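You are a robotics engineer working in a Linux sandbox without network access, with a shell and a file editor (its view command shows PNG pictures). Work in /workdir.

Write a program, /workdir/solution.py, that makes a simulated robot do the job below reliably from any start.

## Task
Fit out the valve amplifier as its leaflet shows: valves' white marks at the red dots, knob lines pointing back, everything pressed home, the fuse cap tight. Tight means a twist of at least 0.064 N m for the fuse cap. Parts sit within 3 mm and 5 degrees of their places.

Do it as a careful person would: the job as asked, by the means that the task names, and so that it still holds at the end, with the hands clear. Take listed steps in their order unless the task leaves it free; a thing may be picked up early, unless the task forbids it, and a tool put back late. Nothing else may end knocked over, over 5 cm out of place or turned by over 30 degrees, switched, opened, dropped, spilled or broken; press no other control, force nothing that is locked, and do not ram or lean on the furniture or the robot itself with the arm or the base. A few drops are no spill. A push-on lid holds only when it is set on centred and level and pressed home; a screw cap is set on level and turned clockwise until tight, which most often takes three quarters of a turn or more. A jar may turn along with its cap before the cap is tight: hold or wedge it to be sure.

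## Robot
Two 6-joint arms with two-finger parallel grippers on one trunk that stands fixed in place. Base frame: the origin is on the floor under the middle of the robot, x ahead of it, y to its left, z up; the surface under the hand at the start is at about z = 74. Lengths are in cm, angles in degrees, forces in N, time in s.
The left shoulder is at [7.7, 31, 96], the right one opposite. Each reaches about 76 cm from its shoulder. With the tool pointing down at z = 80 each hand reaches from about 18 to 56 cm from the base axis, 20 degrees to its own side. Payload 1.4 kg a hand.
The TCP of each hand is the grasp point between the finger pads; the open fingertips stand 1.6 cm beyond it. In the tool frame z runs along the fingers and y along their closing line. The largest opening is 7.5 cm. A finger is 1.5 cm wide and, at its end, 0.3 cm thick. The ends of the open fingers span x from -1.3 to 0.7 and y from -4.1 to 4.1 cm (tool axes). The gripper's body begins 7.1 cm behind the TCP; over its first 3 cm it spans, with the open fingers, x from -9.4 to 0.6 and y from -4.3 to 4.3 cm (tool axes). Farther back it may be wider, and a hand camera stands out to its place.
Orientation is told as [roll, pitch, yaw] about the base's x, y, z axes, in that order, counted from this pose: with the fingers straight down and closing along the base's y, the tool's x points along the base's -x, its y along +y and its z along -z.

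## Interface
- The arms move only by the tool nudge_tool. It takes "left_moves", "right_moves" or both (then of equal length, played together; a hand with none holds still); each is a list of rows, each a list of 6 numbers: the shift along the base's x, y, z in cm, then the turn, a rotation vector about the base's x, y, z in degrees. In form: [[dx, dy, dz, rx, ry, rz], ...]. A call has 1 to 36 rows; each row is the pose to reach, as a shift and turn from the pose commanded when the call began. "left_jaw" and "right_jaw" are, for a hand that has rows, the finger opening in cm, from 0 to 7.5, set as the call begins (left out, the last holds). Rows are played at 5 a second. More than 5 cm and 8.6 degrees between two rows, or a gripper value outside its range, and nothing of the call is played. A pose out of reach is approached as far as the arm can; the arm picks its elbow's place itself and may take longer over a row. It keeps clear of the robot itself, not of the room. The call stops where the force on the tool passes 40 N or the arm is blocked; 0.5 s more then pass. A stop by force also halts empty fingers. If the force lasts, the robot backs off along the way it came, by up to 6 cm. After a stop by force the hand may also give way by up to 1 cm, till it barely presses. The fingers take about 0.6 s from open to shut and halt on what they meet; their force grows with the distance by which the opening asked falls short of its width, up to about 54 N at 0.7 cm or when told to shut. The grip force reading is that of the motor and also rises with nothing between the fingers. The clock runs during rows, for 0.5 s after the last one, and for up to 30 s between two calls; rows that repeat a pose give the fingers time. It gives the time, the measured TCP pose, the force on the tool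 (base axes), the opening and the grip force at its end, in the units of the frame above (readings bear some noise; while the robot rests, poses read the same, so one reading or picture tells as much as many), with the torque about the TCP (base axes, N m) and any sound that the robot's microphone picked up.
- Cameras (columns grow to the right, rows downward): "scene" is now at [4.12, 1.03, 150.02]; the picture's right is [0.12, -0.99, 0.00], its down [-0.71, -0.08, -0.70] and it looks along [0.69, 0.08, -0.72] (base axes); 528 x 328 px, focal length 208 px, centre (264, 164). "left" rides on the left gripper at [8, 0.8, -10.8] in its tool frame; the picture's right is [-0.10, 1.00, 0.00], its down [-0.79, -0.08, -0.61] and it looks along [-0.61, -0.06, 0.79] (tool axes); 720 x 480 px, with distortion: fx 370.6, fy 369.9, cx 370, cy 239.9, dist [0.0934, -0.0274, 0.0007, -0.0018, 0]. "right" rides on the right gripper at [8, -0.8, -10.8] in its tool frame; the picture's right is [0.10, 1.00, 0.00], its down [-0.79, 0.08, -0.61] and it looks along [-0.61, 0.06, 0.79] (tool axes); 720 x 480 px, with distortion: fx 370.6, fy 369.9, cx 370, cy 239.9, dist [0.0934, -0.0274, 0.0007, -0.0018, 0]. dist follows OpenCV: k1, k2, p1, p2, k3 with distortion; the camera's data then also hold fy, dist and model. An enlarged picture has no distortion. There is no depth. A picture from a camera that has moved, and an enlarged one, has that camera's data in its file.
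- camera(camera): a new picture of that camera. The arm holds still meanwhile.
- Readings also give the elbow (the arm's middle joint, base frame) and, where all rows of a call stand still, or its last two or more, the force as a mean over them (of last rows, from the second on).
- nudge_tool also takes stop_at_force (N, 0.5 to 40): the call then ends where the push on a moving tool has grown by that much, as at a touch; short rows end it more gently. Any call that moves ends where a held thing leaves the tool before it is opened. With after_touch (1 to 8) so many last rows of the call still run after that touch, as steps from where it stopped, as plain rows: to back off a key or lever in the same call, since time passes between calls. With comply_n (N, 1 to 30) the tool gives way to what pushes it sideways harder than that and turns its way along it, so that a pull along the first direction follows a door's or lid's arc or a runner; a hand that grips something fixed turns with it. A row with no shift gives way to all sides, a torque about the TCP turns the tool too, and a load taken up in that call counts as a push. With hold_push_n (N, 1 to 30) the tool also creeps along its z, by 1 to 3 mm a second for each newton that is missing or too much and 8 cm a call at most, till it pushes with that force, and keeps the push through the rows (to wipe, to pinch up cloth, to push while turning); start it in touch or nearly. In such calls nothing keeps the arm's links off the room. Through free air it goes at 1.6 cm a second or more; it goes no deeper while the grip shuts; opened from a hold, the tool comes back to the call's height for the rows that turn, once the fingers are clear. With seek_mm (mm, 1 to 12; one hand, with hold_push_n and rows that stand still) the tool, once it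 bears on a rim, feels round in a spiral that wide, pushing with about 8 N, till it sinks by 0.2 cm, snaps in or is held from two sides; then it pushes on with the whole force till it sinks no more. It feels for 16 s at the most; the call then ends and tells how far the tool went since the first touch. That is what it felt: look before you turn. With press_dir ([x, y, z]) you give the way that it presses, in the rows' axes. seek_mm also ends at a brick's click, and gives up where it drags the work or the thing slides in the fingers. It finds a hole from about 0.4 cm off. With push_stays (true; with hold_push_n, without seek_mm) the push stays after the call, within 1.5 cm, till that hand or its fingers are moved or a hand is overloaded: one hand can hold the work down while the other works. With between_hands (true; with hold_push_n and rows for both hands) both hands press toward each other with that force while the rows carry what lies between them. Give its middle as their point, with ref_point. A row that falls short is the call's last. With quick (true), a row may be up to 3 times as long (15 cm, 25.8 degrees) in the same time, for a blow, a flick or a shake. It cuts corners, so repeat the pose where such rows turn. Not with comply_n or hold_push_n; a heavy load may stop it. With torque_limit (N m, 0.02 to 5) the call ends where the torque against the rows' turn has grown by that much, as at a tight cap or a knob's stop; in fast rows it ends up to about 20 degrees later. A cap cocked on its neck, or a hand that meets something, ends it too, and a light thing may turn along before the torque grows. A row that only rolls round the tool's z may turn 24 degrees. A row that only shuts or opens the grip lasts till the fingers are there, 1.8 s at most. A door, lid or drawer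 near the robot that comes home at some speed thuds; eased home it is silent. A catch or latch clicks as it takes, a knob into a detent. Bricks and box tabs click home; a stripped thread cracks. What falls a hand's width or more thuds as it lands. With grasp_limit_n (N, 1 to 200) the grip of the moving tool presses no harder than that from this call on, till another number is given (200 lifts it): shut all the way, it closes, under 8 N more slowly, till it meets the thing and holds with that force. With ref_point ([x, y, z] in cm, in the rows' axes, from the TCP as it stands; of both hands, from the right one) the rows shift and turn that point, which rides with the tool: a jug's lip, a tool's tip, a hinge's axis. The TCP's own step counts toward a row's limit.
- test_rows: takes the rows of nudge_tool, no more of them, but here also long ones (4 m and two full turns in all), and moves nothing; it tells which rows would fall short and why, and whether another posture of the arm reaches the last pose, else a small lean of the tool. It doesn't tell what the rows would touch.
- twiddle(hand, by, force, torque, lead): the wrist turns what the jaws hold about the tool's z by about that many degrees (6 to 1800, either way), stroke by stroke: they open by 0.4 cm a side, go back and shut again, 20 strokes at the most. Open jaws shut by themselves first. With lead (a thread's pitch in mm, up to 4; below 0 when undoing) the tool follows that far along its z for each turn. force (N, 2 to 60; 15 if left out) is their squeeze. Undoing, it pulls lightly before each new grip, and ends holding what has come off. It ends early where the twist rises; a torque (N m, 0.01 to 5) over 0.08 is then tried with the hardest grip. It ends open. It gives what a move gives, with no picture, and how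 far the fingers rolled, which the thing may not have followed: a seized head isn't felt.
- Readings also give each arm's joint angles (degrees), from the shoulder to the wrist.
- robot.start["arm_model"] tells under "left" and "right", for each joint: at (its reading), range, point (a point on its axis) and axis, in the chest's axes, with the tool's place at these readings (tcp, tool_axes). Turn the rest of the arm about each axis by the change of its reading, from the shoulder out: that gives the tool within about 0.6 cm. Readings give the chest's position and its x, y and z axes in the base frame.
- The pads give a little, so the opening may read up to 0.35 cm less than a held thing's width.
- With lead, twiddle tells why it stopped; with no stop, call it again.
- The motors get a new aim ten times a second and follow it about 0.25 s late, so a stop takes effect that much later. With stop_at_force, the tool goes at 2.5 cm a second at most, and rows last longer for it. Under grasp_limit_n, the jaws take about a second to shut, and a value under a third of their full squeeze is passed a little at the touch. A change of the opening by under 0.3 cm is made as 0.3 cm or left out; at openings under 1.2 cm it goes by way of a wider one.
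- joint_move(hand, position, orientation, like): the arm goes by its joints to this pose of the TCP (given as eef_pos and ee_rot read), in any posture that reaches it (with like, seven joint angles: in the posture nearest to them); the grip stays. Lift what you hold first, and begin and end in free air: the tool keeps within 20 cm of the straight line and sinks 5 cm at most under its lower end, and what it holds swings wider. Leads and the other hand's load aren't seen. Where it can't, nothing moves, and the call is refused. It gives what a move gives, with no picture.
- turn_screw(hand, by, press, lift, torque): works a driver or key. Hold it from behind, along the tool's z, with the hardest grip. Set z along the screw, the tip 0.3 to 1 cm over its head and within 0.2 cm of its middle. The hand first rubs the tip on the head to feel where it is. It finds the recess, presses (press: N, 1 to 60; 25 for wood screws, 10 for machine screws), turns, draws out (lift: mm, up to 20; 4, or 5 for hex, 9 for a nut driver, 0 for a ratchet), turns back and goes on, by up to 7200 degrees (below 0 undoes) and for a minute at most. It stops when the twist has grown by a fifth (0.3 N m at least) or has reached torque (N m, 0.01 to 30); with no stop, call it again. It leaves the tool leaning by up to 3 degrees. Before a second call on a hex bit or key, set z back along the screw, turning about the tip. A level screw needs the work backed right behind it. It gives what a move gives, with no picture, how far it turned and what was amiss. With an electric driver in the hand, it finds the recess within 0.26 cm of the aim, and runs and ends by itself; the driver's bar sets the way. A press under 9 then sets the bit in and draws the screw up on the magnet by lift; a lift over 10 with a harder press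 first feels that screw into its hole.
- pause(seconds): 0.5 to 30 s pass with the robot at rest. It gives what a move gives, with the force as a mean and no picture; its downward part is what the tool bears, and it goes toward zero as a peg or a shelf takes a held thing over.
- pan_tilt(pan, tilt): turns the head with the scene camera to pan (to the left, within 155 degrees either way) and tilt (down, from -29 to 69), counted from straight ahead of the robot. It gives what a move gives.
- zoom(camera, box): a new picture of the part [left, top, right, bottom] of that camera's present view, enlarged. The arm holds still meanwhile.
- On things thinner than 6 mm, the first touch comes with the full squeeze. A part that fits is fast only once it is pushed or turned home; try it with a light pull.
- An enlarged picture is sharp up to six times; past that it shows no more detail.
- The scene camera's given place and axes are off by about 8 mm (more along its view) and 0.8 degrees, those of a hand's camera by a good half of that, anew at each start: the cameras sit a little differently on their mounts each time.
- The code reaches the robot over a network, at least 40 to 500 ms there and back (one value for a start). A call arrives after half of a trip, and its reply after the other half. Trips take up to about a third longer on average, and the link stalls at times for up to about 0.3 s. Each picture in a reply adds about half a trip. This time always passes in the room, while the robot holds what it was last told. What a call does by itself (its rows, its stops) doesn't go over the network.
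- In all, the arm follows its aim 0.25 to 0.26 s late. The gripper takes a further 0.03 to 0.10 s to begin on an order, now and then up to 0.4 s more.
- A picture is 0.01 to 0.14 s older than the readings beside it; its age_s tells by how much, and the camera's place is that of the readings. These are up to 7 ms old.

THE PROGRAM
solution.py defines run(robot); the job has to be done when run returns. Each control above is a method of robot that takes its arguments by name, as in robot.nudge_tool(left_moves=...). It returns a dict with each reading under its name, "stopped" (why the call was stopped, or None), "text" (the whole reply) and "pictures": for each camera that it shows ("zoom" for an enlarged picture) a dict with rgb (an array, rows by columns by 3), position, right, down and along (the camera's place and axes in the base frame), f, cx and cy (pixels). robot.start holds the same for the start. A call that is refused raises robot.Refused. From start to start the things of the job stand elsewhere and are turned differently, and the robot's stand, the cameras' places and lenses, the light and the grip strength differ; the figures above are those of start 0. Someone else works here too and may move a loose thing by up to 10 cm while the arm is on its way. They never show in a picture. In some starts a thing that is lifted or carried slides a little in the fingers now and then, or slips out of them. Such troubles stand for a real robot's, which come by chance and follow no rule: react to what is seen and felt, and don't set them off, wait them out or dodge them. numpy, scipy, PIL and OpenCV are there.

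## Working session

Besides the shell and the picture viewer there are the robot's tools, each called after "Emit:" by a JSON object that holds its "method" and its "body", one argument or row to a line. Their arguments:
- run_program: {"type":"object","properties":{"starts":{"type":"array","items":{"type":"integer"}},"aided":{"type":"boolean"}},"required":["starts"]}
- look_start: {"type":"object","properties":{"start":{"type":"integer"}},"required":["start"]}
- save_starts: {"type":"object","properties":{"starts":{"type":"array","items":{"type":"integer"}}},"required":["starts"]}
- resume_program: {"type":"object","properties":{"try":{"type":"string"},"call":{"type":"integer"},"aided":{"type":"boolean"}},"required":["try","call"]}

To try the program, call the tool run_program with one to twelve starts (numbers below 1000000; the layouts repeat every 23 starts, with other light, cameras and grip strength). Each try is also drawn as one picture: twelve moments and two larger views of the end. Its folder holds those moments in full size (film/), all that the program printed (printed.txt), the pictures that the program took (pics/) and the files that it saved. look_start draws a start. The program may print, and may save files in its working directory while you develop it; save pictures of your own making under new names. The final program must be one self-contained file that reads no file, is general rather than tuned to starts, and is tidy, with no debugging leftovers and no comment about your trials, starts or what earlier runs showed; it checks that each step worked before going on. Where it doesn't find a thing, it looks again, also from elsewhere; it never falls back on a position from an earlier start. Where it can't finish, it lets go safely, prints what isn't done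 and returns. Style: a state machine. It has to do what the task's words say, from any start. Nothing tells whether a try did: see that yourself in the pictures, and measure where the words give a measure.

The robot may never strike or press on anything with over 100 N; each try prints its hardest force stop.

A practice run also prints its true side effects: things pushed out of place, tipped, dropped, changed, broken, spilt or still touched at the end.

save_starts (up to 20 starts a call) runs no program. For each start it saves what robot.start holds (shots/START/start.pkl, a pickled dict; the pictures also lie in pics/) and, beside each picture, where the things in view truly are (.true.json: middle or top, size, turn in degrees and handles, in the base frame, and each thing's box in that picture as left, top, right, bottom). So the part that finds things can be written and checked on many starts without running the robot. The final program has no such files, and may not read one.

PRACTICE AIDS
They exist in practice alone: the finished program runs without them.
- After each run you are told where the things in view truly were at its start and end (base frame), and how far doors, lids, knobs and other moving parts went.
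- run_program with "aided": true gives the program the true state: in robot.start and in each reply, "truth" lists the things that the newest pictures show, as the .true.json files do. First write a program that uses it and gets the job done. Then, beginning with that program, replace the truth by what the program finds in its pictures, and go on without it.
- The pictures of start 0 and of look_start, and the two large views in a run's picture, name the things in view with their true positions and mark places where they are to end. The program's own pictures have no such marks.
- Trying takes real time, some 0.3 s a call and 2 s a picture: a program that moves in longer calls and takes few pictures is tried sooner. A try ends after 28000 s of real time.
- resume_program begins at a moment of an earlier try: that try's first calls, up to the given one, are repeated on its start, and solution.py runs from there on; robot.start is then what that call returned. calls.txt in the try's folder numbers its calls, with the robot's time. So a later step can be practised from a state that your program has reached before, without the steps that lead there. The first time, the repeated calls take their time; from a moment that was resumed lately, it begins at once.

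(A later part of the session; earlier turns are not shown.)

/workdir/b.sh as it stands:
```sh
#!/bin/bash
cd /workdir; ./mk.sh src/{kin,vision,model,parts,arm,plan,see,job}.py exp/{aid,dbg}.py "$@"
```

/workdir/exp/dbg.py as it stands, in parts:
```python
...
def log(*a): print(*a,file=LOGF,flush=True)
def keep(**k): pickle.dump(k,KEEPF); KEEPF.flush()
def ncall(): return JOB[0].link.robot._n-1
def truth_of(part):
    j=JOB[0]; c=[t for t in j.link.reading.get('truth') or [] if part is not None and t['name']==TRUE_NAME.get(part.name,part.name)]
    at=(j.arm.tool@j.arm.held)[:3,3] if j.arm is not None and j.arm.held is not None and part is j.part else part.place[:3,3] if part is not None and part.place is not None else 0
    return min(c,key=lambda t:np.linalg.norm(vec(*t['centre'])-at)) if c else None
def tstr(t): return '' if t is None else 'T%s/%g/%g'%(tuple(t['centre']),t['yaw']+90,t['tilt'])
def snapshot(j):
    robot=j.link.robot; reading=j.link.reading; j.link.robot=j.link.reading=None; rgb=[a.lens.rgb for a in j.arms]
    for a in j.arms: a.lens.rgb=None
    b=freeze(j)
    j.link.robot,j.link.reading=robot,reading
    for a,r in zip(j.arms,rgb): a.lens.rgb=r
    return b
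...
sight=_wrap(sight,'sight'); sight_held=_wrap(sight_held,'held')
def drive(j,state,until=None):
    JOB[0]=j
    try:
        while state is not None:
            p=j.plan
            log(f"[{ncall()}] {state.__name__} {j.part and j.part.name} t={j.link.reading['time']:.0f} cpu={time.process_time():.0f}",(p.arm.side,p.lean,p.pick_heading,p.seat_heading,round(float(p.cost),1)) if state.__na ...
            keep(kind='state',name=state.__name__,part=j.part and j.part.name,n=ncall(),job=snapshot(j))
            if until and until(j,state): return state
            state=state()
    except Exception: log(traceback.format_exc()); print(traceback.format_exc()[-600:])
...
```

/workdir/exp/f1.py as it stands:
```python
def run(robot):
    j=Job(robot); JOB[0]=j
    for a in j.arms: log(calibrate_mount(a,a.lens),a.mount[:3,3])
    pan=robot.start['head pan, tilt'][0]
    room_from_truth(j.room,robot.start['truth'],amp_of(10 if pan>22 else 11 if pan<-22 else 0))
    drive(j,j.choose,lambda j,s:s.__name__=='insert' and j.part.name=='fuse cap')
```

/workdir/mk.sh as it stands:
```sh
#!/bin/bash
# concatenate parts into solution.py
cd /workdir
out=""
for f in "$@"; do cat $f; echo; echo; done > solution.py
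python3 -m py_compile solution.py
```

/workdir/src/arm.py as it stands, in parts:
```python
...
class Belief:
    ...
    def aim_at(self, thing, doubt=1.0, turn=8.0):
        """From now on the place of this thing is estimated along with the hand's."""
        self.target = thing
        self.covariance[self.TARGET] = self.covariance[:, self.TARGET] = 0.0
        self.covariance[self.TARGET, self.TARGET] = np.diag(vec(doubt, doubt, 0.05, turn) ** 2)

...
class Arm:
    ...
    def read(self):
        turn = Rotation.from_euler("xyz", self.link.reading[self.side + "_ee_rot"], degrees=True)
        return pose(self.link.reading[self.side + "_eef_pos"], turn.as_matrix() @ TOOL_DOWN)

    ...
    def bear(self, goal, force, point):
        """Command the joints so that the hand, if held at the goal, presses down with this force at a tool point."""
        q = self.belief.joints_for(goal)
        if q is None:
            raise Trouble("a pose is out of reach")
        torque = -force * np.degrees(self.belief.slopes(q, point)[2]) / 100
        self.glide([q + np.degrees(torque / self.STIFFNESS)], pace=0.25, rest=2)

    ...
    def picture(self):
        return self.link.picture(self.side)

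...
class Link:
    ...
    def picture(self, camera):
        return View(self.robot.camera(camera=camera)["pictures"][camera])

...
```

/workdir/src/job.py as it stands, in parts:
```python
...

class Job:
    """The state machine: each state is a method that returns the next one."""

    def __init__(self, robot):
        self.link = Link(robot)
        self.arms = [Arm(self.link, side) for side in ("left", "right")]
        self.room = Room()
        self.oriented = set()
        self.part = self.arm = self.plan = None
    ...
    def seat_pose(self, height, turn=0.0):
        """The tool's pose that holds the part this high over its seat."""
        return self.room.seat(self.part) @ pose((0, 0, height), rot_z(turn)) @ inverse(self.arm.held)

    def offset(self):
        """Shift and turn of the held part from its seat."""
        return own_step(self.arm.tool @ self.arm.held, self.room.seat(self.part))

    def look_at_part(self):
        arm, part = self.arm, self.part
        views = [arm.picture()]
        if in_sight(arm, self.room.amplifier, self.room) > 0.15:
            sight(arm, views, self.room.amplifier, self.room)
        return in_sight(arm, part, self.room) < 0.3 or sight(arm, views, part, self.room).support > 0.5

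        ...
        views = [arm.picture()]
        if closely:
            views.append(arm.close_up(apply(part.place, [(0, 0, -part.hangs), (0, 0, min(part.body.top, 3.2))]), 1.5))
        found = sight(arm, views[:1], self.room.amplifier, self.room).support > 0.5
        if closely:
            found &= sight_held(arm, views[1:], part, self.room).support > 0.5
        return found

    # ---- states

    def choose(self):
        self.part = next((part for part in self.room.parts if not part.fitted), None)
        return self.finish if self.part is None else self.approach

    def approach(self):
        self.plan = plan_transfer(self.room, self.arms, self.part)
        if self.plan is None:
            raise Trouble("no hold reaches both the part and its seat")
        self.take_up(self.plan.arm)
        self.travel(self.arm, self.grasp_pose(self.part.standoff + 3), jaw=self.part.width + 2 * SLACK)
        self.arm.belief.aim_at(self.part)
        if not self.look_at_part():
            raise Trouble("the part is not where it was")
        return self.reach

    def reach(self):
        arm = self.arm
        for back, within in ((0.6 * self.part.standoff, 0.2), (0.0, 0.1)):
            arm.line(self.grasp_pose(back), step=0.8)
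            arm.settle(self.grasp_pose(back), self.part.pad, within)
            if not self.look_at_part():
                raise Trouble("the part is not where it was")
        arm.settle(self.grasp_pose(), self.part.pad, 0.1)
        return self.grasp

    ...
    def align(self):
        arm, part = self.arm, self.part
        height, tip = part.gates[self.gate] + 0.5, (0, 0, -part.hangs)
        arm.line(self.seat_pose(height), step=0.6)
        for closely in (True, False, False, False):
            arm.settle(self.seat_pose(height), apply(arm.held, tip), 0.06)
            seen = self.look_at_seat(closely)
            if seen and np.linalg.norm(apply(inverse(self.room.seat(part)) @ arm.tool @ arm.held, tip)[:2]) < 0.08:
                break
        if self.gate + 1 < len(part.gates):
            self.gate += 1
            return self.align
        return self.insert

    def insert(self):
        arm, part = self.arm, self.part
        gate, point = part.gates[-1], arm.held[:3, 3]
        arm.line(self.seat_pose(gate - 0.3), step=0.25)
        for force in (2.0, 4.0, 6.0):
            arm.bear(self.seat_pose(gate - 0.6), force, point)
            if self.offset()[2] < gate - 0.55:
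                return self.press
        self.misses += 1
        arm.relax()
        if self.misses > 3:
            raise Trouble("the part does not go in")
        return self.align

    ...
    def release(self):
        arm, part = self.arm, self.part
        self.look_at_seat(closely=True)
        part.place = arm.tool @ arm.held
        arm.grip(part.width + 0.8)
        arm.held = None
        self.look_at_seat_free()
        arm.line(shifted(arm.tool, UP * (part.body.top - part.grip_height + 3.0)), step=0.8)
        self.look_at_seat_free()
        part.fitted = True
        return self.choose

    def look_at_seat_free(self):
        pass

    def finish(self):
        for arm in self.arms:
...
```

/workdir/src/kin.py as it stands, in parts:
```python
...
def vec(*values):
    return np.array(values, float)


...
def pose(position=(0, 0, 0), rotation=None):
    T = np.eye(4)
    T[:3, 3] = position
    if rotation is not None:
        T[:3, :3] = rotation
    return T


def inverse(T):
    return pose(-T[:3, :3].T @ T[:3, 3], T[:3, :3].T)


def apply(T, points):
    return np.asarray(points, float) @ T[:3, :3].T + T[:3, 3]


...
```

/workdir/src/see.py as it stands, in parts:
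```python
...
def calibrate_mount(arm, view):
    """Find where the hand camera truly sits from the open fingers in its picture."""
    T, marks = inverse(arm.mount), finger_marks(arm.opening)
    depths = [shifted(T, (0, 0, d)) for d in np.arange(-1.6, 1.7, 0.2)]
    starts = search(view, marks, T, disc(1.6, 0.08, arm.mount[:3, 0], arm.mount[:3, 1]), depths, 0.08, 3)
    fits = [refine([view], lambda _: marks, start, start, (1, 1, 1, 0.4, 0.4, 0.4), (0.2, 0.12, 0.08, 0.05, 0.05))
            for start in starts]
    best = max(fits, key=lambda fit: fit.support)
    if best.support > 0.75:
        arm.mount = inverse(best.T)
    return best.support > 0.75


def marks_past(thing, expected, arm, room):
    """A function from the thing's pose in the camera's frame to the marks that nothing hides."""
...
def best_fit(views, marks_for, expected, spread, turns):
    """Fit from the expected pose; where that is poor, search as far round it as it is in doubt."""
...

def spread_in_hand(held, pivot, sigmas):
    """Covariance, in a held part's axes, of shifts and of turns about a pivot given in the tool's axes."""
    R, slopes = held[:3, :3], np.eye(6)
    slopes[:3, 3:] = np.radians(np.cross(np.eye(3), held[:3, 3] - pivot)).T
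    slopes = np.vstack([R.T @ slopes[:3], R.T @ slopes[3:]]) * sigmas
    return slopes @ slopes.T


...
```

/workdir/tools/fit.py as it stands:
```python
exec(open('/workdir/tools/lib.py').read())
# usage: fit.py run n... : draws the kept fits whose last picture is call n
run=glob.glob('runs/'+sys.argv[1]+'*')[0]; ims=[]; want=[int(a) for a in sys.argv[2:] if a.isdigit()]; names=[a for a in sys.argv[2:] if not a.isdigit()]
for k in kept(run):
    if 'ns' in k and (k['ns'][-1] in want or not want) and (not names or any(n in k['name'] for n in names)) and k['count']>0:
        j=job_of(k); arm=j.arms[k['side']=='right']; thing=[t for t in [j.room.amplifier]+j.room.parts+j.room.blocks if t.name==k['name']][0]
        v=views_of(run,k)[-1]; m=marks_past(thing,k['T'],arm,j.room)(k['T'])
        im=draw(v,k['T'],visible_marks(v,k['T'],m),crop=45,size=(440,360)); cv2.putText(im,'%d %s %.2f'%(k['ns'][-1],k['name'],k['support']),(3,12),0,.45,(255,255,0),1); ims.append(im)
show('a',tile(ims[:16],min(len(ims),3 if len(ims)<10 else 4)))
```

Emit:
{"method": "run_program", "body": {
  "starts": [0],
  "aided": true
}}

```text
start 0: the program ran to its end; ended at 140 s after 106 calls; force stops 0; side effects: amp rectifier is still touched; picture: runs/016_start0/film.png
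truly, at the start (base frame, cm): small driver valve middle [44.7, -25.1, 79.0], turned -37.0 degrees; black output valve middle [43.7, -18.0, 79.9], turned -52.0 degrees; black output valve middle [51.8, -24.2, 79.9], turned -122.0 degrees; red rectifier valve middle [50.8, -17.0, 79.6], turned -102.0 degrees; valve shield middle [62.6, 26.3, 78.8], turned -112.0 degrees; fuse cap middle [41.5, 24.3, 75.1], turned -111.0 degrees; large knob middle [36.9, 15.9, 74.9], turned -51.0 degrees; small knob middle [57.2, -35.2, 74.9], turned -96.0 degrees; black key middle [48.2, 34.0, 75.3], turned -89.0 degrees; white high c key middle [50.7, 44.4, 74.8], turned -91.0 degrees; white d key middle [50.7, 49.8, 74.8], turned -92.0 degrees; white f key middle [50.7, 39.0, 74.8], turned -91.0 degrees; white a key middle [50.7, 55.2, 74.8], turned -92.0 degrees; black key middle [60.0, 34.0, 75.3], turned -88.0 degrees; fuse block middle [54.7, 24.8, 74.8], turned -90.0 degrees; valve block middle [47.8, -21.1, 75.0], turned -82.0 degrees
truly, at the end (base frame, cm): glass fuse middle [54.7, 24.8, 76.0], turned -90.0 degrees; small driver valve middle [44.7, -25.1, 79.0], turned -37.0 degrees; black output valve middle [43.7, -18.0, 79.9], turned -52.0 degrees; black output valve middle [51.8, -24.2, 79.9], turned -122.0 degrees; red rectifier valve middle [53.9, -6.9, 85.5], turned -90.0 degrees; valve shield middle [62.6, 26.3, 78.8], turned -112.0 degrees; fuse cap middle [41.5, 24.3, 75.1], turned -111.0 degrees; large knob middle [36.9, 15.9, 74.9], turned -51.0 degrees; small knob middle [57.2, -35.2, 74.9], turned -96.0 degrees; valve amplifier middle [54.0, 2.0, 79.7], turned -90.0 degrees; valve block middle [47.7, -21.1, 75.0], turned -82.0 degrees; amplifier leaflet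 middle [82.8, 3.6, 87.3], turned -77.0 degrees; black key middle [48.2, 34.0, 75.3], turned -89.0 degrees; white high c key middle [50.7, 44.4, 74.8], turned -91.0 degrees; white d key middle [50.7, 49.8, 74.8], turned -92.0 degrees; white f key middle [50.7, 39.0, 74.8], turned -91.0 degrees
Traceback (most recent call last):
  File "solution.py", line 1471, in drive
    state=state()
  File "solution.py", line 1360, in insert
    raise Trouble("the part does not go in")
<run_path>.Trouble: the part does not go in
```

```bash
cd /workdir; tail -n +18 runs/016_start0/log.txt | cut -c1-200 | head -62; python3 tools/fit.py 016 rectifier
```

```text
  #11 sight rectifier 0.69/106 dtool=[-0.01  0.01 -0.01  0.02  0.02  0.01] at=[ 50.87 -16.91  76.01] -12 d=[ 0.01 -0.02  0.    0.03] T(50.8, -17.0, 79.6)/-12/0  0.9s
   #12 nudge6 t=25 p=[ 50.69 -17.01  80.88] tr=[-0.08  0.65 -0.53 -0.2  -0.04  0.05] Fz=1 Mz=-0.05 o=5.18/0.1 T(50.8, -17.0, 79.6)/-12/0 
   #13 nudge1 t=26 p=[ 50.86 -16.9   80.92] tr=[-0.09  0.44 -0.34 -0.37 -0.15  0.32] Fz=1 Mz=-0.03 o=5.18/0.1 T(50.8, -17.0, 79.6)/-12/0 
  #14 sight amplifier 0.79/157 dtool=[ 0.03  0.02 -0.01 -0.01 -0.07 -0.05]   0.1s
[14] grasp rectifier t=26 cpu=8 
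   #15 nudge8 t=30 p=[ 51.08 -16.81  80.96] tr=[-0.08  0.43 -0.39  0.19 -0.15  0.1 ] Fz=1 Mz=-0.02 o=3.56/32.4 T(50.8, -17.0, 79.7)/-12/1 
[15] lift rectifier t=30 cpu=8 
   #16 nudge9 t=33 off=[ -3.21 -10.1   -2.93  -0.07   0.51 -11.91] tr=[-0.03 -1.11 -0.69  0.5  -0.03  0.14] Fz=-2 Mz=-0.03 o=3.56/32.3 T(50.6, -17.1, 81.6)/-12/1 
   #17 nudge4 t=34 off=[ -3.19 -10.07  -0.15  -0.31   0.66 -11.81] tr=[ 0.12 -1.14 -0.1  -0.28  0.32  0.3 ] Fz=-2 Mz=0.02 o=3.56/32.3 T(50.6, -17.1, 84.3)/-12/1 
[17] carry rectifier t=34 cpu=8 
   #18 nudge5 t=36 off=[-0.08 -0.31  4.78 -0.08 -0.52 -0.42] tr=[ 0.11  1.21 -1.34  0.56 -0.42 -0.11] Fz=-1 Mz=-0.03 o=3.56/32.3 T(53.7, -7.5, 89.3)/-1/1 
  #19 sight amplifier 0.87/183 dtool=[ 0.01 -0.26  0.01 -0.21  0.03 -0.4 ]  off=[-0.08 -0.58  4.79 -0.29 -0.49 -0.82] 0.2s
  #20 held rectifier 0.88/242 dtool=[0. 0. 0. 0. 0. 0.] dheld=[-0.12 -0.12  0.11 -1.58  1.43 -0.35] off=[-0.2  -0.7   4.9  -1.86  0.96 -1.18] 0.2s
[20] align rectifier t=36 cpu=8 
   #21 nudge6 t=40 off=[-0.19 -0.24  1.64 -0.46  0.54 -0.23] tr=[-0.14  0.59  0.25 -0.74 -0.54 -0.3 ] Fz=0 Mz=-0.03 o=3.56/32.0 T(53.7, -7.1, 86.0)/0/1 
   #22 nudge1 t=41 off=[-0.01  0.05  1.72  0.32  0.21  0.05] tr=[-0.06  0.5   0.11 -0.7  -0.37 -0.26] Fz=0 Mz=-0.05 o=3.56/32.2 T(53.8, -6.8, 86.1)/0/2 
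   #23 nudge1 t=42 off=[ 0.02 -0.09  1.71  0.08  0.12 -0.11] tr=[-0.01  0.44 -0.01 -0.53  0.04 -0.18] Fz=-0 Mz=-0.05 o=3.56/31.8 T(53.8, -6.8, 86.1)/0/2 
   #24 nudge1 t=43 off=[-0.03  0.06  1.68  0.47  0.28  0.16] tr=[ 0.03  0.33 -0.04 -0.34  0.1  -0.11] Fz=1 Mz=-0.04 o=3.56/32.3 T(53.8, -6.7, 86.0)/1/2 
   #25 nudge1 t=44 off=[-0.04  0.04  1.65  0.47  0.28  0.16] tr=[ 0.04  0.29 -0.15 -0.18  0.4  -0.08] Fz=0 Mz=0.01 o=3.56/32.3 T(53.8, -6.8, 86.0)/1/2 
   #26 nudge1 t=45 off=[ 0.01 -0.01  1.61  0.2   0.06  0.14] tr=[-0.05  0.24 -0.25  0.07  0.32  0.04] Fz=1 Mz=-0.02 o=3.56/32.0 T(53.8, -6.8, 86.0)/1/2 
  #27 sight amplifier 0.87/194 dtool=[-0.06  0.1  -0.03  0.02  0.06  0.14]  off=[-0.06  0.09  1.58  0.22  0.12  0.28] 0.1s
  #28 held rectifier 0.89/241 dtool=[0. 0. 0. 0. 0. 0.] dheld=[ 0.06  0.01 -0.01  0.9  -2.45  0.05] off=[ 0.01  0.11  1.56  1.13 -2.33  0.32] 0.2s
   #29 nudge1 t=48 off=[-0.08 -0.07  1.85 -0.02 -0.23 -0.01] tr=[-0.13  0.76 -1.05  0.78  0.29  0.18] Fz=-1 Mz=0.03 o=3.56/31.9 T(53.9, -6.9, 86.3)/0/0 
   #30 nudge1 t=49 off=[ 0.21  0.14  1.9   0.37 -0.72  0.09] tr=[-0.12  0.46 -0.66  0.24 -0.09  0.15] Fz=0 Mz=0.0 o=3.56/32.8 T(54.1, -6.7, 86.3)/0/0 
   #31 nudge1 t=50 off=[ 0.03 -0.12  1.87 -0.02 -0.24 -0.21] tr=[ 0.    0.35 -0.37  0.1   0.07  0.01] Fz=0 Mz=-0.06 o=3.56/32.3 T(53.9, -6.9, 86.3)/0/0 
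   #32 nudge1 t=51 off=[-0.04  0.01  1.85  0.14 -0.17 -0.11] tr=[-0.09  0.28 -0.35  0.14 -0.37 -0.07] Fz=-0 Mz=0.0 o=3.56/32.4 T(53.9, -6.9, 86.2)/0/1 
  #33 sight amplifier 0.86/194 dtool=[-0.    0.02 -0.02 -0.02 -0.04  0.09]  off=[-0.04  0.03  1.83  0.11 -0.2  -0.02] 0.1s
[33] insert rectifier t=51 cpu=9 
   #34 nudge3 t=53 off=[-0.05 -0.08  1.28  0.   -0.15 -0.07] tr=[-0.17  1.24 -0.15 -0.15 -0.38 -0.26] Fz=2 Mz=0.0 o=3.56/32.0 T(53.9, -6.9, 85.7)/0/1 
   #35 nudge4 t=55 off=[-0.1  -0.06  1.21  0.04 -0.02  0.08] tr=[0.03 1.27 0.45 0.4  0.08 0.07] Fz=3 Mz=-0.02 o=3.56/32.1 T(53.9, -6.9, 85.7)/0/1 
   #36 nudge4 t=56 off=[-0.16 -0.01  1.04 -0.11  0.13  0.03] tr=[-0.09  1.77  1.    1.23 -0.07 -0.05] Fz=4 Mz=-0.02 o=3.56/32.4 T(53.9, -6.9, 85.6)/0/1 
   #37 nudge4 t=58 off=[-0.2   0.02  0.97 -0.11  0.13  0.03] tr=[-0.14  2.53  1.26  2.3  -0.09 -0.11] Fz=6 Mz=-0.02 o=3.56/32.1 T(53.9, -6.9, 85.5)/0/1 
   #38 nudge4 t=60 off=[-0.12  0.07  1.11  0.04 -0.02 -0.02] tr=[ 0.01  0.06  0.16 -0.01  0.05 -0.07] Fz=1 Mz=0.01 o=3.56/32.5 T(53.9, -6.9, 85.5)/0/1 
   #39 nudge2 t=61 off=[-0.11  0.05  1.12  0.04 -0.02 -0.02] tr=[ 0.03  0.    0.01 -0.02  0.01  0.02] Fz=0 Mz=0.0 o=3.56/32.0 T(53.9, -6.9, 85.5)/0/1 
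[39] align rectifier t=61 cpu=9 
   #40 nudge2 t=62 off=[-0.21 -0.11  1.72 -0.14  0.44  0.18] tr=[-0.15 -0.76 -0.48  0.04 -0.03 -0.08] Fz=-0 Mz=-0.07 o=3.56/31.8 T(53.7, -6.9, 86.1)/0/1 
   #41 nudge1 t=64 off=[-0.19 -0.06  1.69 -0.11  0.35 -0.12] tr=[-0.19 -0.61 -0.48 -0.44 -0.22 -0.01] Fz=-1 Mz=-0.02 o=3.56/31.6 T(53.8, -6.9, 86.1)/0/1 
   #42 nudge1 t=64 off=[-0.15 -0.08  1.68 -0.03  0.38 -0.07] tr=[-0.07 -0.55 -0.31 -0.93 -0.03 -0.22] Fz=-2 Mz=-0.02 o=3.56/31.6 T(53.8, -6.9, 86.1)/0/1 
   #43 nudge1 t=66 off=[ 0.29  0.15  1.82  0.35 -0.54 -0.07] tr=[-0.1  -0.47 -0.19 -0.4  -0.1  -0.19] Fz=-1 Mz=-0.04 o=3.56/31.9 T(54.2, -6.7, 86.2)/0/0 
   #44 nudge1 t=67 off=[ 0.1   0.16  1.79  0.23 -0.26  0.03] tr=[-0.17 -0.3  -0.24  0.53 -0.06 -0.15] Fz=-1 Mz=0.05 o=3.56/31.9 T(54.1, -6.8, 86.2)/0/1 
   #45 nudge1 t=68 off=[ 0.01 -0.06  1.72 -0.04 -0.05  0.03] tr=[-0.02 -0.19 -0.37  0.74  0.35  0.06] Fz=-0 Mz=0.0 o=3.56/31.8 T(53.9, -6.9, 86.1)/0/1 
   #46 nudge1 t=69 off=[-0.12 -0.07  1.67  0.09  0.32  0.08] tr=[ 0.06 -0.21 -0.2   0.27 -0.    0.02] Fz=-1 Mz=-0.04 o=3.49/28.2 T(53.8, -7.0, 86.2)/-1/4 
  #47 sight amplifier 0.87/195 dtool=[-0.04  0.09 -0.01  0.08  0.04  0.06]  off=[-0.16  0.03  1.66  0.17  0.36  0.14] 0.1s
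  #48 held rectifier 0.86/240 dtool=[0. 0. 0. 0. 0. 0.] dheld=[ 0.09 -0.43  0.15 -4.03 -1.29 -1.4 ] off=[-0.07 -0.4   1.81 -3.86 -0.94 -1.25] 0.9s
   #49 nudge1 t=72 off=[-0.1  -0.1   1.59 -0.11  0.46  0.03] tr=[-0.04 -0.97  0.3  -0.36 -0.02 -0.13] Fz=-1 Mz=-0.09 o=3.49/28.4 T(53.9, -7.0, 86.0)/0/1 
   #50 nudge1 t=73 off=[-0.   -0.04  1.69 -0.    0.18  0.03] tr=[ 0.2  -1.45  0.16 -0.34  0.3  -0.11] Fz=-2 Mz=-0.04 o=3.49/28.6 T(53.9, -7.0, 86.0)/0/1 
   #51 nudge1 t=74 off=[-0.03  0.11  1.71 -0.05  0.05  0.28] tr=[-0.04 -1.15  0.13 -0.4  -0.31  0.  ] Fz=-0 Mz=-0.02 o=3.49/28.2 T(54.0, -7.0, 86.0)/0/1 
   #52 nudge1 t=76 off=[ 0.01 -0.02  1.67 -0.33  0.05 -0.17] tr=[-0.02 -1.    0.19 -0.43  0.09  0.06] Fz=-1 Mz=0.04 o=3.49/28.5 T(54.0, -7.0, 86.0)/0/1 
   #53 nudge1 t=77 off=[ 0.03  0.05  1.67 -0.26 -0.13 -0.17] tr=[-0.08 -0.69 -0.08 -0.01 -0.33  0.  ] Fz=0 Mz=-0.01 o=3.49/28.7 T(54.1, -7.0, 86.1)/0/1 
   #54 nudge1 t=78 off=[ 0.02  0.03  1.64 -0.33 -0.17  0.08] tr=[-0.06 -0.55 -0.13  0.28 -0.21 -0.02] Fz=-1 Mz=-0.02 o=3.49/28.6 T(54.1, -7.0, 86.1)/0/1 
  #55 sight amplifier 0.83/199 dtool=[ 0.1  -0.21  0.03 -0.13 -0.06 -0.26]  off=[ 0.12 -0.19  1.67 -0.47 -0.22 -0.18] 0.1s
   #56 nudge1 t=79 off=[ 0.04 -0.08  1.76 -0.1   0.03 -0.23] tr=[-0.02 -0.93 -0.26  0.5  -0.46  0.04] Fz=-2 Mz=0.04 o=3.49/28.3 T(54.0, -6.9, 86.1)/0/1 
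   #57 nudge1 t=80 off=[-0.06  0.13  1.78  0.38  0.21  0.18] tr=[-0.03 -0.71 -0.26  0.44 -0.2   0.11] Fz=-1 Mz=0.0 o=3.49/28.4 T(53.9, -6.8, 86.1)/1/1 
   #58 nudge1 t=82 off=[-0.07 -0.13  1.67  0.2   0.46 -0.07] tr=[ 0.19 -0.66 -0.19  0.12  0.48  0.09] Fz=-1 Mz=0.02 o=3.49/28.8 T(53.8, -6.8, 86.0)/1/1 
   #59 nudge1 t=83 off=[-0.1   0.05  1.73  0.31  0.4   0.08] tr=[-0.   -0.52 -0.07 -0.4  -0.33  0.03] Fz=-0 Mz=-0.02 o=3.49/28.7 T(53.8, -6.8, 86.1)/1/1 
   #60 nudge1 t=84 off=[-0.06 -0.04  1.69  0.15  0.34 -0.02] tr=[ 0.03 -0.42 -0.13 -0.55  0.22  0.05] Fz=-1 Mz=0.0 o=3.49/28.5 T(53.9, -6.8, 86.1)/0/1 
   #61 nudge1 t=85 off=[-0.06 -0.04  1.71  0.15  0.34 -0.02] tr=[ 0.02 -0.33 -0.07 -0.83  0.18  0.04] Fz=-0 Mz=-0.04 o=3.49/28.1 T(53.9, -6.8, 86.1)/0/1 
  #62 sight amplifier 0.82/199 dtool=[-0.05  0.05 -0.02  0.02  0.06  0.08]  off=[-0.11  0.01  1.69  0.17  0.4   0.06] 0.1s
   #63 nudge1 t=86 off=[ 0.02  0.06  1.74  0.12  0.06 -0.04] tr=[ 0.12 -0.74 -0.05 -0.4   0.36 -0.03] Fz=-1 Mz=0.0 o=3.49/28.4 T(54.0, -6.8, 86.1)/0/1 
   #64 nudge1 t=88 off=[-0.11 -0.23  1.68 -0.38  0.39 -0.24] tr=[ 0.19 -0.61  0.01 -0.34  0.21  0.04] Fz=-1 Mz=-0.02 o=3.49/27.8 T(53.8, -7.0, 86.1)/0/1 
   #65 nudge1 t=89 off=[-0.11  0.05  1.74  0.21  0.3   0.06] tr=[ 0.09 -0.39 -0.13 -0.48 -0.09 -0.01] Fz=-2 Mz=-0.04 o=3.49/28.4 T(53.9, -6.8, 86.1)/1/1 
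   #66 nudge1 t=90 off=[ 0.14  0.03  1.72  0.15 -0.26 -0.09] tr=[ 0.08 -0.32 -0.29 -0.04  0.11  0.02] Fz=0 Mz=-0.04 o=3.49/28.4 T(54.1, -6.8, 86.1)/0/1 
```

View /workdir/view/a.png

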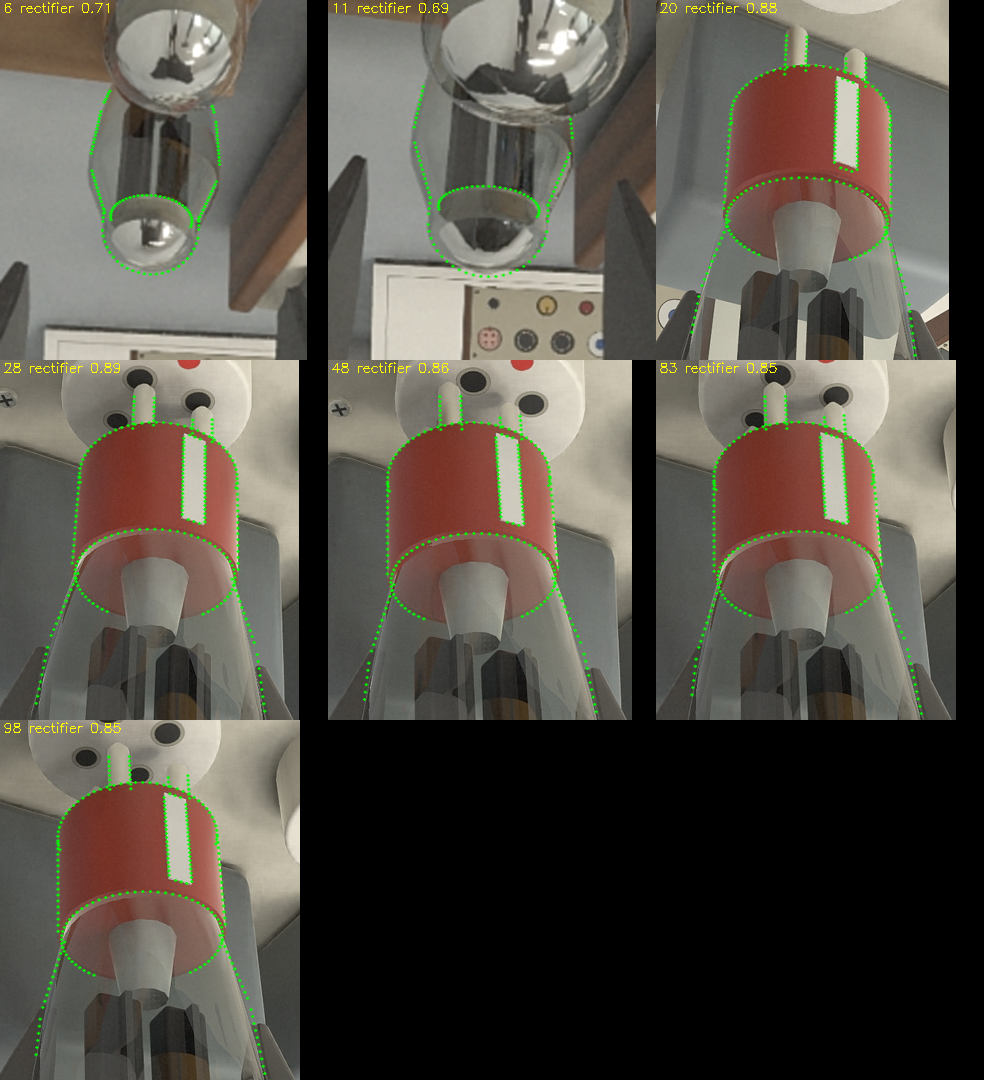

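```bash
cd /workdir; tail -n +80 runs/016_start0/log.txt | grep -v "nudge1 " | cut -c1-200 | head -50; grep -o "o=3[.0-9]*/[.0-9]*" runs/016_start0/log.txt | cut -d/ -f1 | uniq -c
```

```text
  #69 sight amplifier 0.86/200 dtool=[-0.03  0.   -0.   -0.06  0.04 -0.02]  off=[-0.15 -0.04  1.47  0.15  0.34  0.04] 0.1s
[69] insert rectifier t=92 cpu=11 
   #70 nudge2 t=94 off=[-0.15  0.04  1.21  0.03  0.18  0.04] tr=[ 0.13  0.97  0.26 -0.58  0.38 -0.13] Fz=3 Mz=-0.01 o=3.49/28.4 T(53.9, -6.9, 85.7)/0/1 
   #71 nudge4 t=96 off=[-0.15 -0.03  1.15  0.03  0.18 -0.06] tr=[-0.    1.11  0.67  0.18  0.19 -0.15] Fz=5 Mz=-0.01 o=3.49/28.5 T(53.9, -6.9, 85.6)/0/1 
   #72 nudge4 t=97 off=[-0.13 -0.09  1.02  0.03  0.18 -0.16] tr=[ 0.06  1.8   0.91  1.35  0.31 -0.23] Fz=6 Mz=-0.04 o=3.49/28.7 T(53.9, -6.9, 85.5)/0/1 
   #73 nudge4 t=99 off=[-0.16 -0.09  0.98 -0.01  0.27 -0.16] tr=[ 0.05  2.49  1.38  2.2   0.44 -0.29] Fz=6 Mz=-0.03 o=3.49/28.1 T(53.9, -6.9, 85.5)/0/1 
   #74 nudge4 t=101 off=[-0.1  -0.09  1.18  0.14  0.12 -0.31] tr=[ 0.05  0.2   0.05 -0.05  0.01 -0.13] Fz=2 Mz=0.0 o=3.49/28.3 T(53.9, -6.9, 85.6)/0/1 
   #75 nudge2 t=102 off=[-0.09 -0.12  1.17  0.14  0.12 -0.31] tr=[ 0.04  0.   -0.03  0.02  0.02  0.03] Fz=0 Mz=-0.03 o=3.49/28.6 T(53.9, -6.9, 85.6)/0/1 
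[75] align rectifier t=102 cpu=11 
   #76 nudge2 t=103 off=[-0.21 -0.08  1.69 -0.24  0.4   0.14] tr=[ 0.17 -0.39 -0.47  0.07  0.31 -0.12] Fz=-1 Mz=0.0 o=3.49/28.6 T(53.8, -6.9, 86.1)/1/1 
  #82 sight amplifier 0.85/199 dtool=[ 0.05 -0.05  0.01 -0.08 -0.09 -0.03]  off=[ 0.03 -0.04  1.71 -0.06 -0.13 -0.14] 0.1s
  #83 held rectifier 0.85/241 dtool=[0. 0. 0. 0. 0. 0.] dheld=[-0.01 -0.01  0.   -0.18  0.02  0.11] off=[ 0.02 -0.05  1.72 -0.24 -0.11 -0.03] 0.2s
[83] insert rectifier t=109 cpu=11 
   #84 nudge3 t=111 off=[-0.03 -0.12  1.27 -0.11  0.05 -0.03] tr=[-0.13  0.97  0.37 -0.63 -0.34  0.33] Fz=4 Mz=-0.02 o=3.49/28.1 T(53.9, -6.9, 85.7)/1/1 
   #85 nudge4 t=113 off=[-0.04 -0.15  1.22 -0.07 -0.05 -0.02] tr=[0.1  1.22 0.58 0.31 0.11 0.06] Fz=4 Mz=-0.08 o=3.49/28.0 T(53.9, -6.9, 85.7)/1/1 
   #86 nudge4 t=115 off=[-0.1  -0.09  1.15 -0.19  0.01  0.03] tr=[-0.02  1.89  1.04  1.18  0.14 -0.01] Fz=6 Mz=-0.04 o=3.49/28.6 T(53.9, -6.9, 85.7)/1/1 
   #87 nudge4 t=116 off=[-0.15 -0.17  1.01 -0.14  0.14 -0.02] tr=[ 0.07  2.62  1.23  2.29  0.38 -0.07] Fz=6 Mz=-0.03 o=3.49/27.9 T(53.9, -6.9, 85.6)/0/1 
   #88 nudge4 t=118 off=[-0.07 -0.13  1.15  0.08 -0.2  -0.17] tr=[ 0.01  0.32 -0.38  0.48 -0.02 -0.15] Fz=1 Mz=-0.07 o=3.49/28.5 T(53.9, -6.9, 85.6)/0/1 
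   #89 nudge2 t=119 off=[-0.08 -0.11  1.16  0.08 -0.21 -0.27] tr=[-0.04  0.01 -0.   -0.   -0.07 -0.12] Fz=1 Mz=-0.04 o=3.49/28.6 T(53.9, -6.9, 85.6)/0/1 
[89] align rectifier t=119 cpu=11 
   #90 nudge2 t=121 off=[-0.22  0.06  1.55 -0.06  0.39  0.07] tr=[ 0.07  0.65 -0.67  0.45 -0.24 -0.35] Fz=0 Mz=-0.04 o=3.49/28.3 T(53.8, -6.9, 86.0)/0/1 
  #97 sight amplifier 0.88/201 dtool=[-0.08  0.1  -0.02  0.07  0.11  0.15]  off=[ 0.2   0.24  1.98  0.61 -0.34  0.27] 0.1s
  #98 held rectifier 0.85/241 dtool=[0. 0. 0. 0. 0. 0.] dheld=[-0.    0.   -0.01 -0.04  0.13 -0.  ] off=[ 0.2   0.24  1.97  0.58 -0.21  0.27] 0.2s
  #100 sight amplifier 0.85/202 dtool=[-0.    0.05 -0.01  0.02 -0.03  0.  ]  off=[0.05 0.04 1.88 0.18 0.13 0.02] 0.1s
[100] insert rectifier t=130 cpu=12 
   #101 nudge4 t=132 off=[-0.15  0.08  1.18 -0.05  0.25  0.02] tr=[ 0.07  0.82  0.47 -0.73  0.29 -0.18] Fz=3 Mz=-0.05 o=3.49/28.7 T(53.9, -6.9, 85.7)/0/1 
   #102 nudge4 t=134 off=[-0.16 -0.    1.12  0.11  0.1  -0.03] tr=[-0.02  1.23  0.35  0.5   0.23 -0.16] Fz=4 Mz=-0.07 o=3.49/28.4 T(53.9, -6.9, 85.6)/0/1 
   #103 nudge4 t=135 off=[-0.18  0.04  1.   -0.01  0.16 -0.08] tr=[-0.11  1.78  0.89  1.43  0.23 -0.29] Fz=6 Mz=-0.03 o=3.49/27.4 T(53.9, -6.9, 85.5)/0/1 
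   #104 nudge4 t=137 off=[-0.19 -0.03  0.93 -0.01  0.16 -0.08] tr=[-0.04  2.59  1.05  2.57  0.4  -0.28] Fz=6 Mz=-0.04 o=3.49/28.4 T(53.9, -6.9, 85.5)/0/1 
   #105 nudge4 t=139 off=[-0.11  0.03  1.08  0.22  0.03 -0.18] tr=[ 0.04  0.08  0.15 -0.01  0.1  -0.14] Fz=3 Mz=0.0 o=3.49/28.6 T(53.9, -6.9, 85.5)/0/1 
   #106 nudge2 t=140 off=[-0.12  0.04  1.09  0.22  0.03 -0.18] tr=[-0.02  0.02 -0.01 -0.01 -0.01 -0.01] Fz=1 Mz=-0.02 o=3.49/28.7 T(53.9, -6.9, 85.5)/0/1 
Traceback (most recent call last):
  File "solution.py", line 1471, in drive
    state=state()
  File "solution.py", line 1360, in insert
    raise Trouble("the part does not go in")
<run_path>.Trouble: the part does not go in

     26 o=3.56
     51 o=3.49
```

```bash
cd /workdir; python3 - <<'E'
s=open('src/see.py').read()
s=s.replace('''def spread_in_hand(''','''def sight_bent(arm, view, room, force):
    """Find the amplifier while a push bends the arm, which teaches nothing about the arm at rest."""
    expected = inverse(arm.tool @ arm.mount @ pose()) @ room.amplifier.place
    spread = spread_in_hand(arm.mount @ expected, np.zeros(3), (1 + force / 5) * vec(0.12, 0.12, 0.12, 0.4, 0.4, 0.4))
    return best_fit([view], marks_past(room.amplifier, expected, arm, room), expected, spread, (0,))


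def spread_in_hand(''').replace("arm.mount @ pose())","arm.mount)")
open('src/see.py','w').write(s)
s=open('src/job.py').read()
s=s.replace('''    # ---- states
''','''    def height_under_load(self, force):
        """How high the held part is over its seat while the hand presses on it."""
        arm, part = self.arm, self.part
        part.place = arm.tool @ arm.held
        fit = sight_bent(arm, arm.picture(), self.room, force)
        if fit.support < 0.5:
            return self.offset()[2] + FLEX * force
        return (inverse(arm.mount @ fit.T @ part.seat) @ arm.held)[2, 3]

    # ---- states
''')
s=s.replace('''        for force in (2.0, 4.0, 6.0):
            arm.bear(self.seat_pose(gate - 0.6), force, point)
            if self.offset()[2] < gate - 0.55:
                return self.press
''','''        for force in (3.0, 6.0):
            arm.bear(self.seat_pose(gate - 0.6), force, point)
        if self.height_under_load(6.0) < gate - 0.2:
            return self.press
''')
s=s.replace("part.gates[self.gate] + 0.5,","part.gates[self.gate] + 0.65,").replace("apply(arm.held, tip), 0.06)","apply(arm.held, tip), 0.08, 3)").replace("tip)[:2]) < 0.08:","tip)[:2]) < 0.1:").replace("(True, False, False, False)","(True, False, False)")
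s=s.replace("class Job:","FLEX = 0.03    # cm that the readings sink for each newton of push, beyond what the hand truly does\n\n\nclass Job:")
s=s.replace('''        self.look_at_seat_free()
        arm.line''','''        arm.line''').replace('''        self.look_at_seat_free()
''','''        self.look_at_part()
''').replace('''    def look_at_seat_free(self):
        pass

''','').replace('''        arm.held = None
''','''        arm.held = None
        arm.belief.aim_at(part, 0.2, 2.0)
''')
open('src/job.py','w').write(s)
s=open('exp/dbg.py').read()
s=s.replace("def drive(","""_hul=Job.height_under_load
def hul(j,f):
    snap=snapshot(j); h=_hul(j,f); keep(kind='load',name='amplifier',n=ncall(),job=snap,h=h); log(f'  #{ncall()} height {h:.2f} read {j.offset()[2]:.2f} at {f} N',tstr(truth_of(j.part))); return h
Job.height_under_load=hul
def drive(""")
open('exp/dbg.py','w').write(s)
E
./b.sh exp/f1.py
```

```text
(no output)
```

Emit:
{"method": "run_program", "body": {
  "starts": [0],
  "aided": true
}}

```text
start 0: the program ran to its end; ended at 199 s after 117 calls; force stops 0; side effects: amp triode b is still touched; picture: runs/017_start0/film.png
truly, at the start (base frame, cm): small driver valve middle [44.7, -25.1, 79.0], turned -37.0 degrees; black output valve middle [43.7, -18.0, 79.9], turned -52.0 degrees; black output valve middle [51.8, -24.2, 79.9], turned -122.0 degrees; red rectifier valve middle [50.8, -17.0, 79.6], turned -102.0 degrees; valve shield middle [62.6, 26.3, 78.8], turned -112.0 degrees; fuse cap middle [41.5, 24.3, 75.1], turned -111.0 degrees; large knob middle [36.9, 15.9, 74.9], turned -51.0 degrees; small knob middle [57.2, -35.2, 74.9], turned -96.0 degrees; black key middle [48.2, 34.0, 75.3], turned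 -89.0 degrees; white high c key middle [50.7, 44.4, 74.8], turned -91.0 degrees; white d key middle [50.7, 49.8, 74.8], turned -92.0 degrees; white f key middle [50.7, 39.0, 74.8], turned -91.0 degrees; white a key middle [50.7, 55.2, 74.8], turned -92.0 degrees; black key middle [60.0, 34.0, 75.3], turned -88.0 degrees; fuse block middle [54.7, 24.8, 74.8], turned -90.0 degrees; valve block middle [47.8, -21.1, 75.0], turned -82.0 degrees
truly, at the end (base frame, cm): black output valve middle [53.8, -1.2, 84.9], turned -90.0 degrees; black output valve middle [53.9, 4.7, 85.3], turned -90.0 degrees; red rectifier valve middle [53.8, -6.9, 84.6], turned -90.0 degrees; valve shield middle [62.6, 26.3, 78.8], turned -112.0 degrees; fuse cap middle [41.5, 24.3, 75.1], turned -111.0 degrees; large knob middle [36.9, 15.9, 74.9], turned -51.0 degrees; valve amplifier middle [54.0, 2.0, 79.7], turned -90.0 degrees; fuse block middle [54.7, 24.8, 74.8], turned -90.0 degrees; amplifier leaflet middle [82.8, 3.6, 87.3], turned -77.0 degrees; valve block middle [47.7, -21.1, 75.0], turned -82.0 degrees; black key middle [60.0, 34.0, 75.3], turned -88.0 degrees; black key middle [48.2, 34.0, 75.3], turned -89.0 degrees; white high c key middle [50.7, 44.4, 74.8], turned -91.0 degrees; white d key middle [50.7, 49.8, 74.8], turned -92.0 degrees; white f key middle [50.7, 39.0, 74.8], turned -91.0 degrees; white a key middle [50.7, 55.2, 74.8], turned -92.0 degrees
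3])
    ~~~~~~~~^^^^^^^^^^^^^^^^^^^^^^^^^^^^^^^^^^^^^^^^^^^^^
  File "solution.py", line 908, in bear
    self.glide([q + np.degrees(torque / self.STIFFNESS)], pace=0.25, rest=2)
    ~~~~~~~~~~^^^^^^^^^^^^^^^^^^^^^^^^^^^^^^^^^^^^^^^^^^^^^^^^^^^^^^^^^^^^^^
  File "solution.py", line 859, in glide
    self.play(poses, **options)
    ~~~~~~~~~^^^^^^^^^^^^^^^^^^
  File "solution.py", line 843, in play
    raise Trouble(f"the {self.side} arm stopped: {stopped}")
<run_path>.Trouble: the right arm stopped: stopped in row 6 (right hand): the arm was blocked; the commanded pose is now the measured one
```

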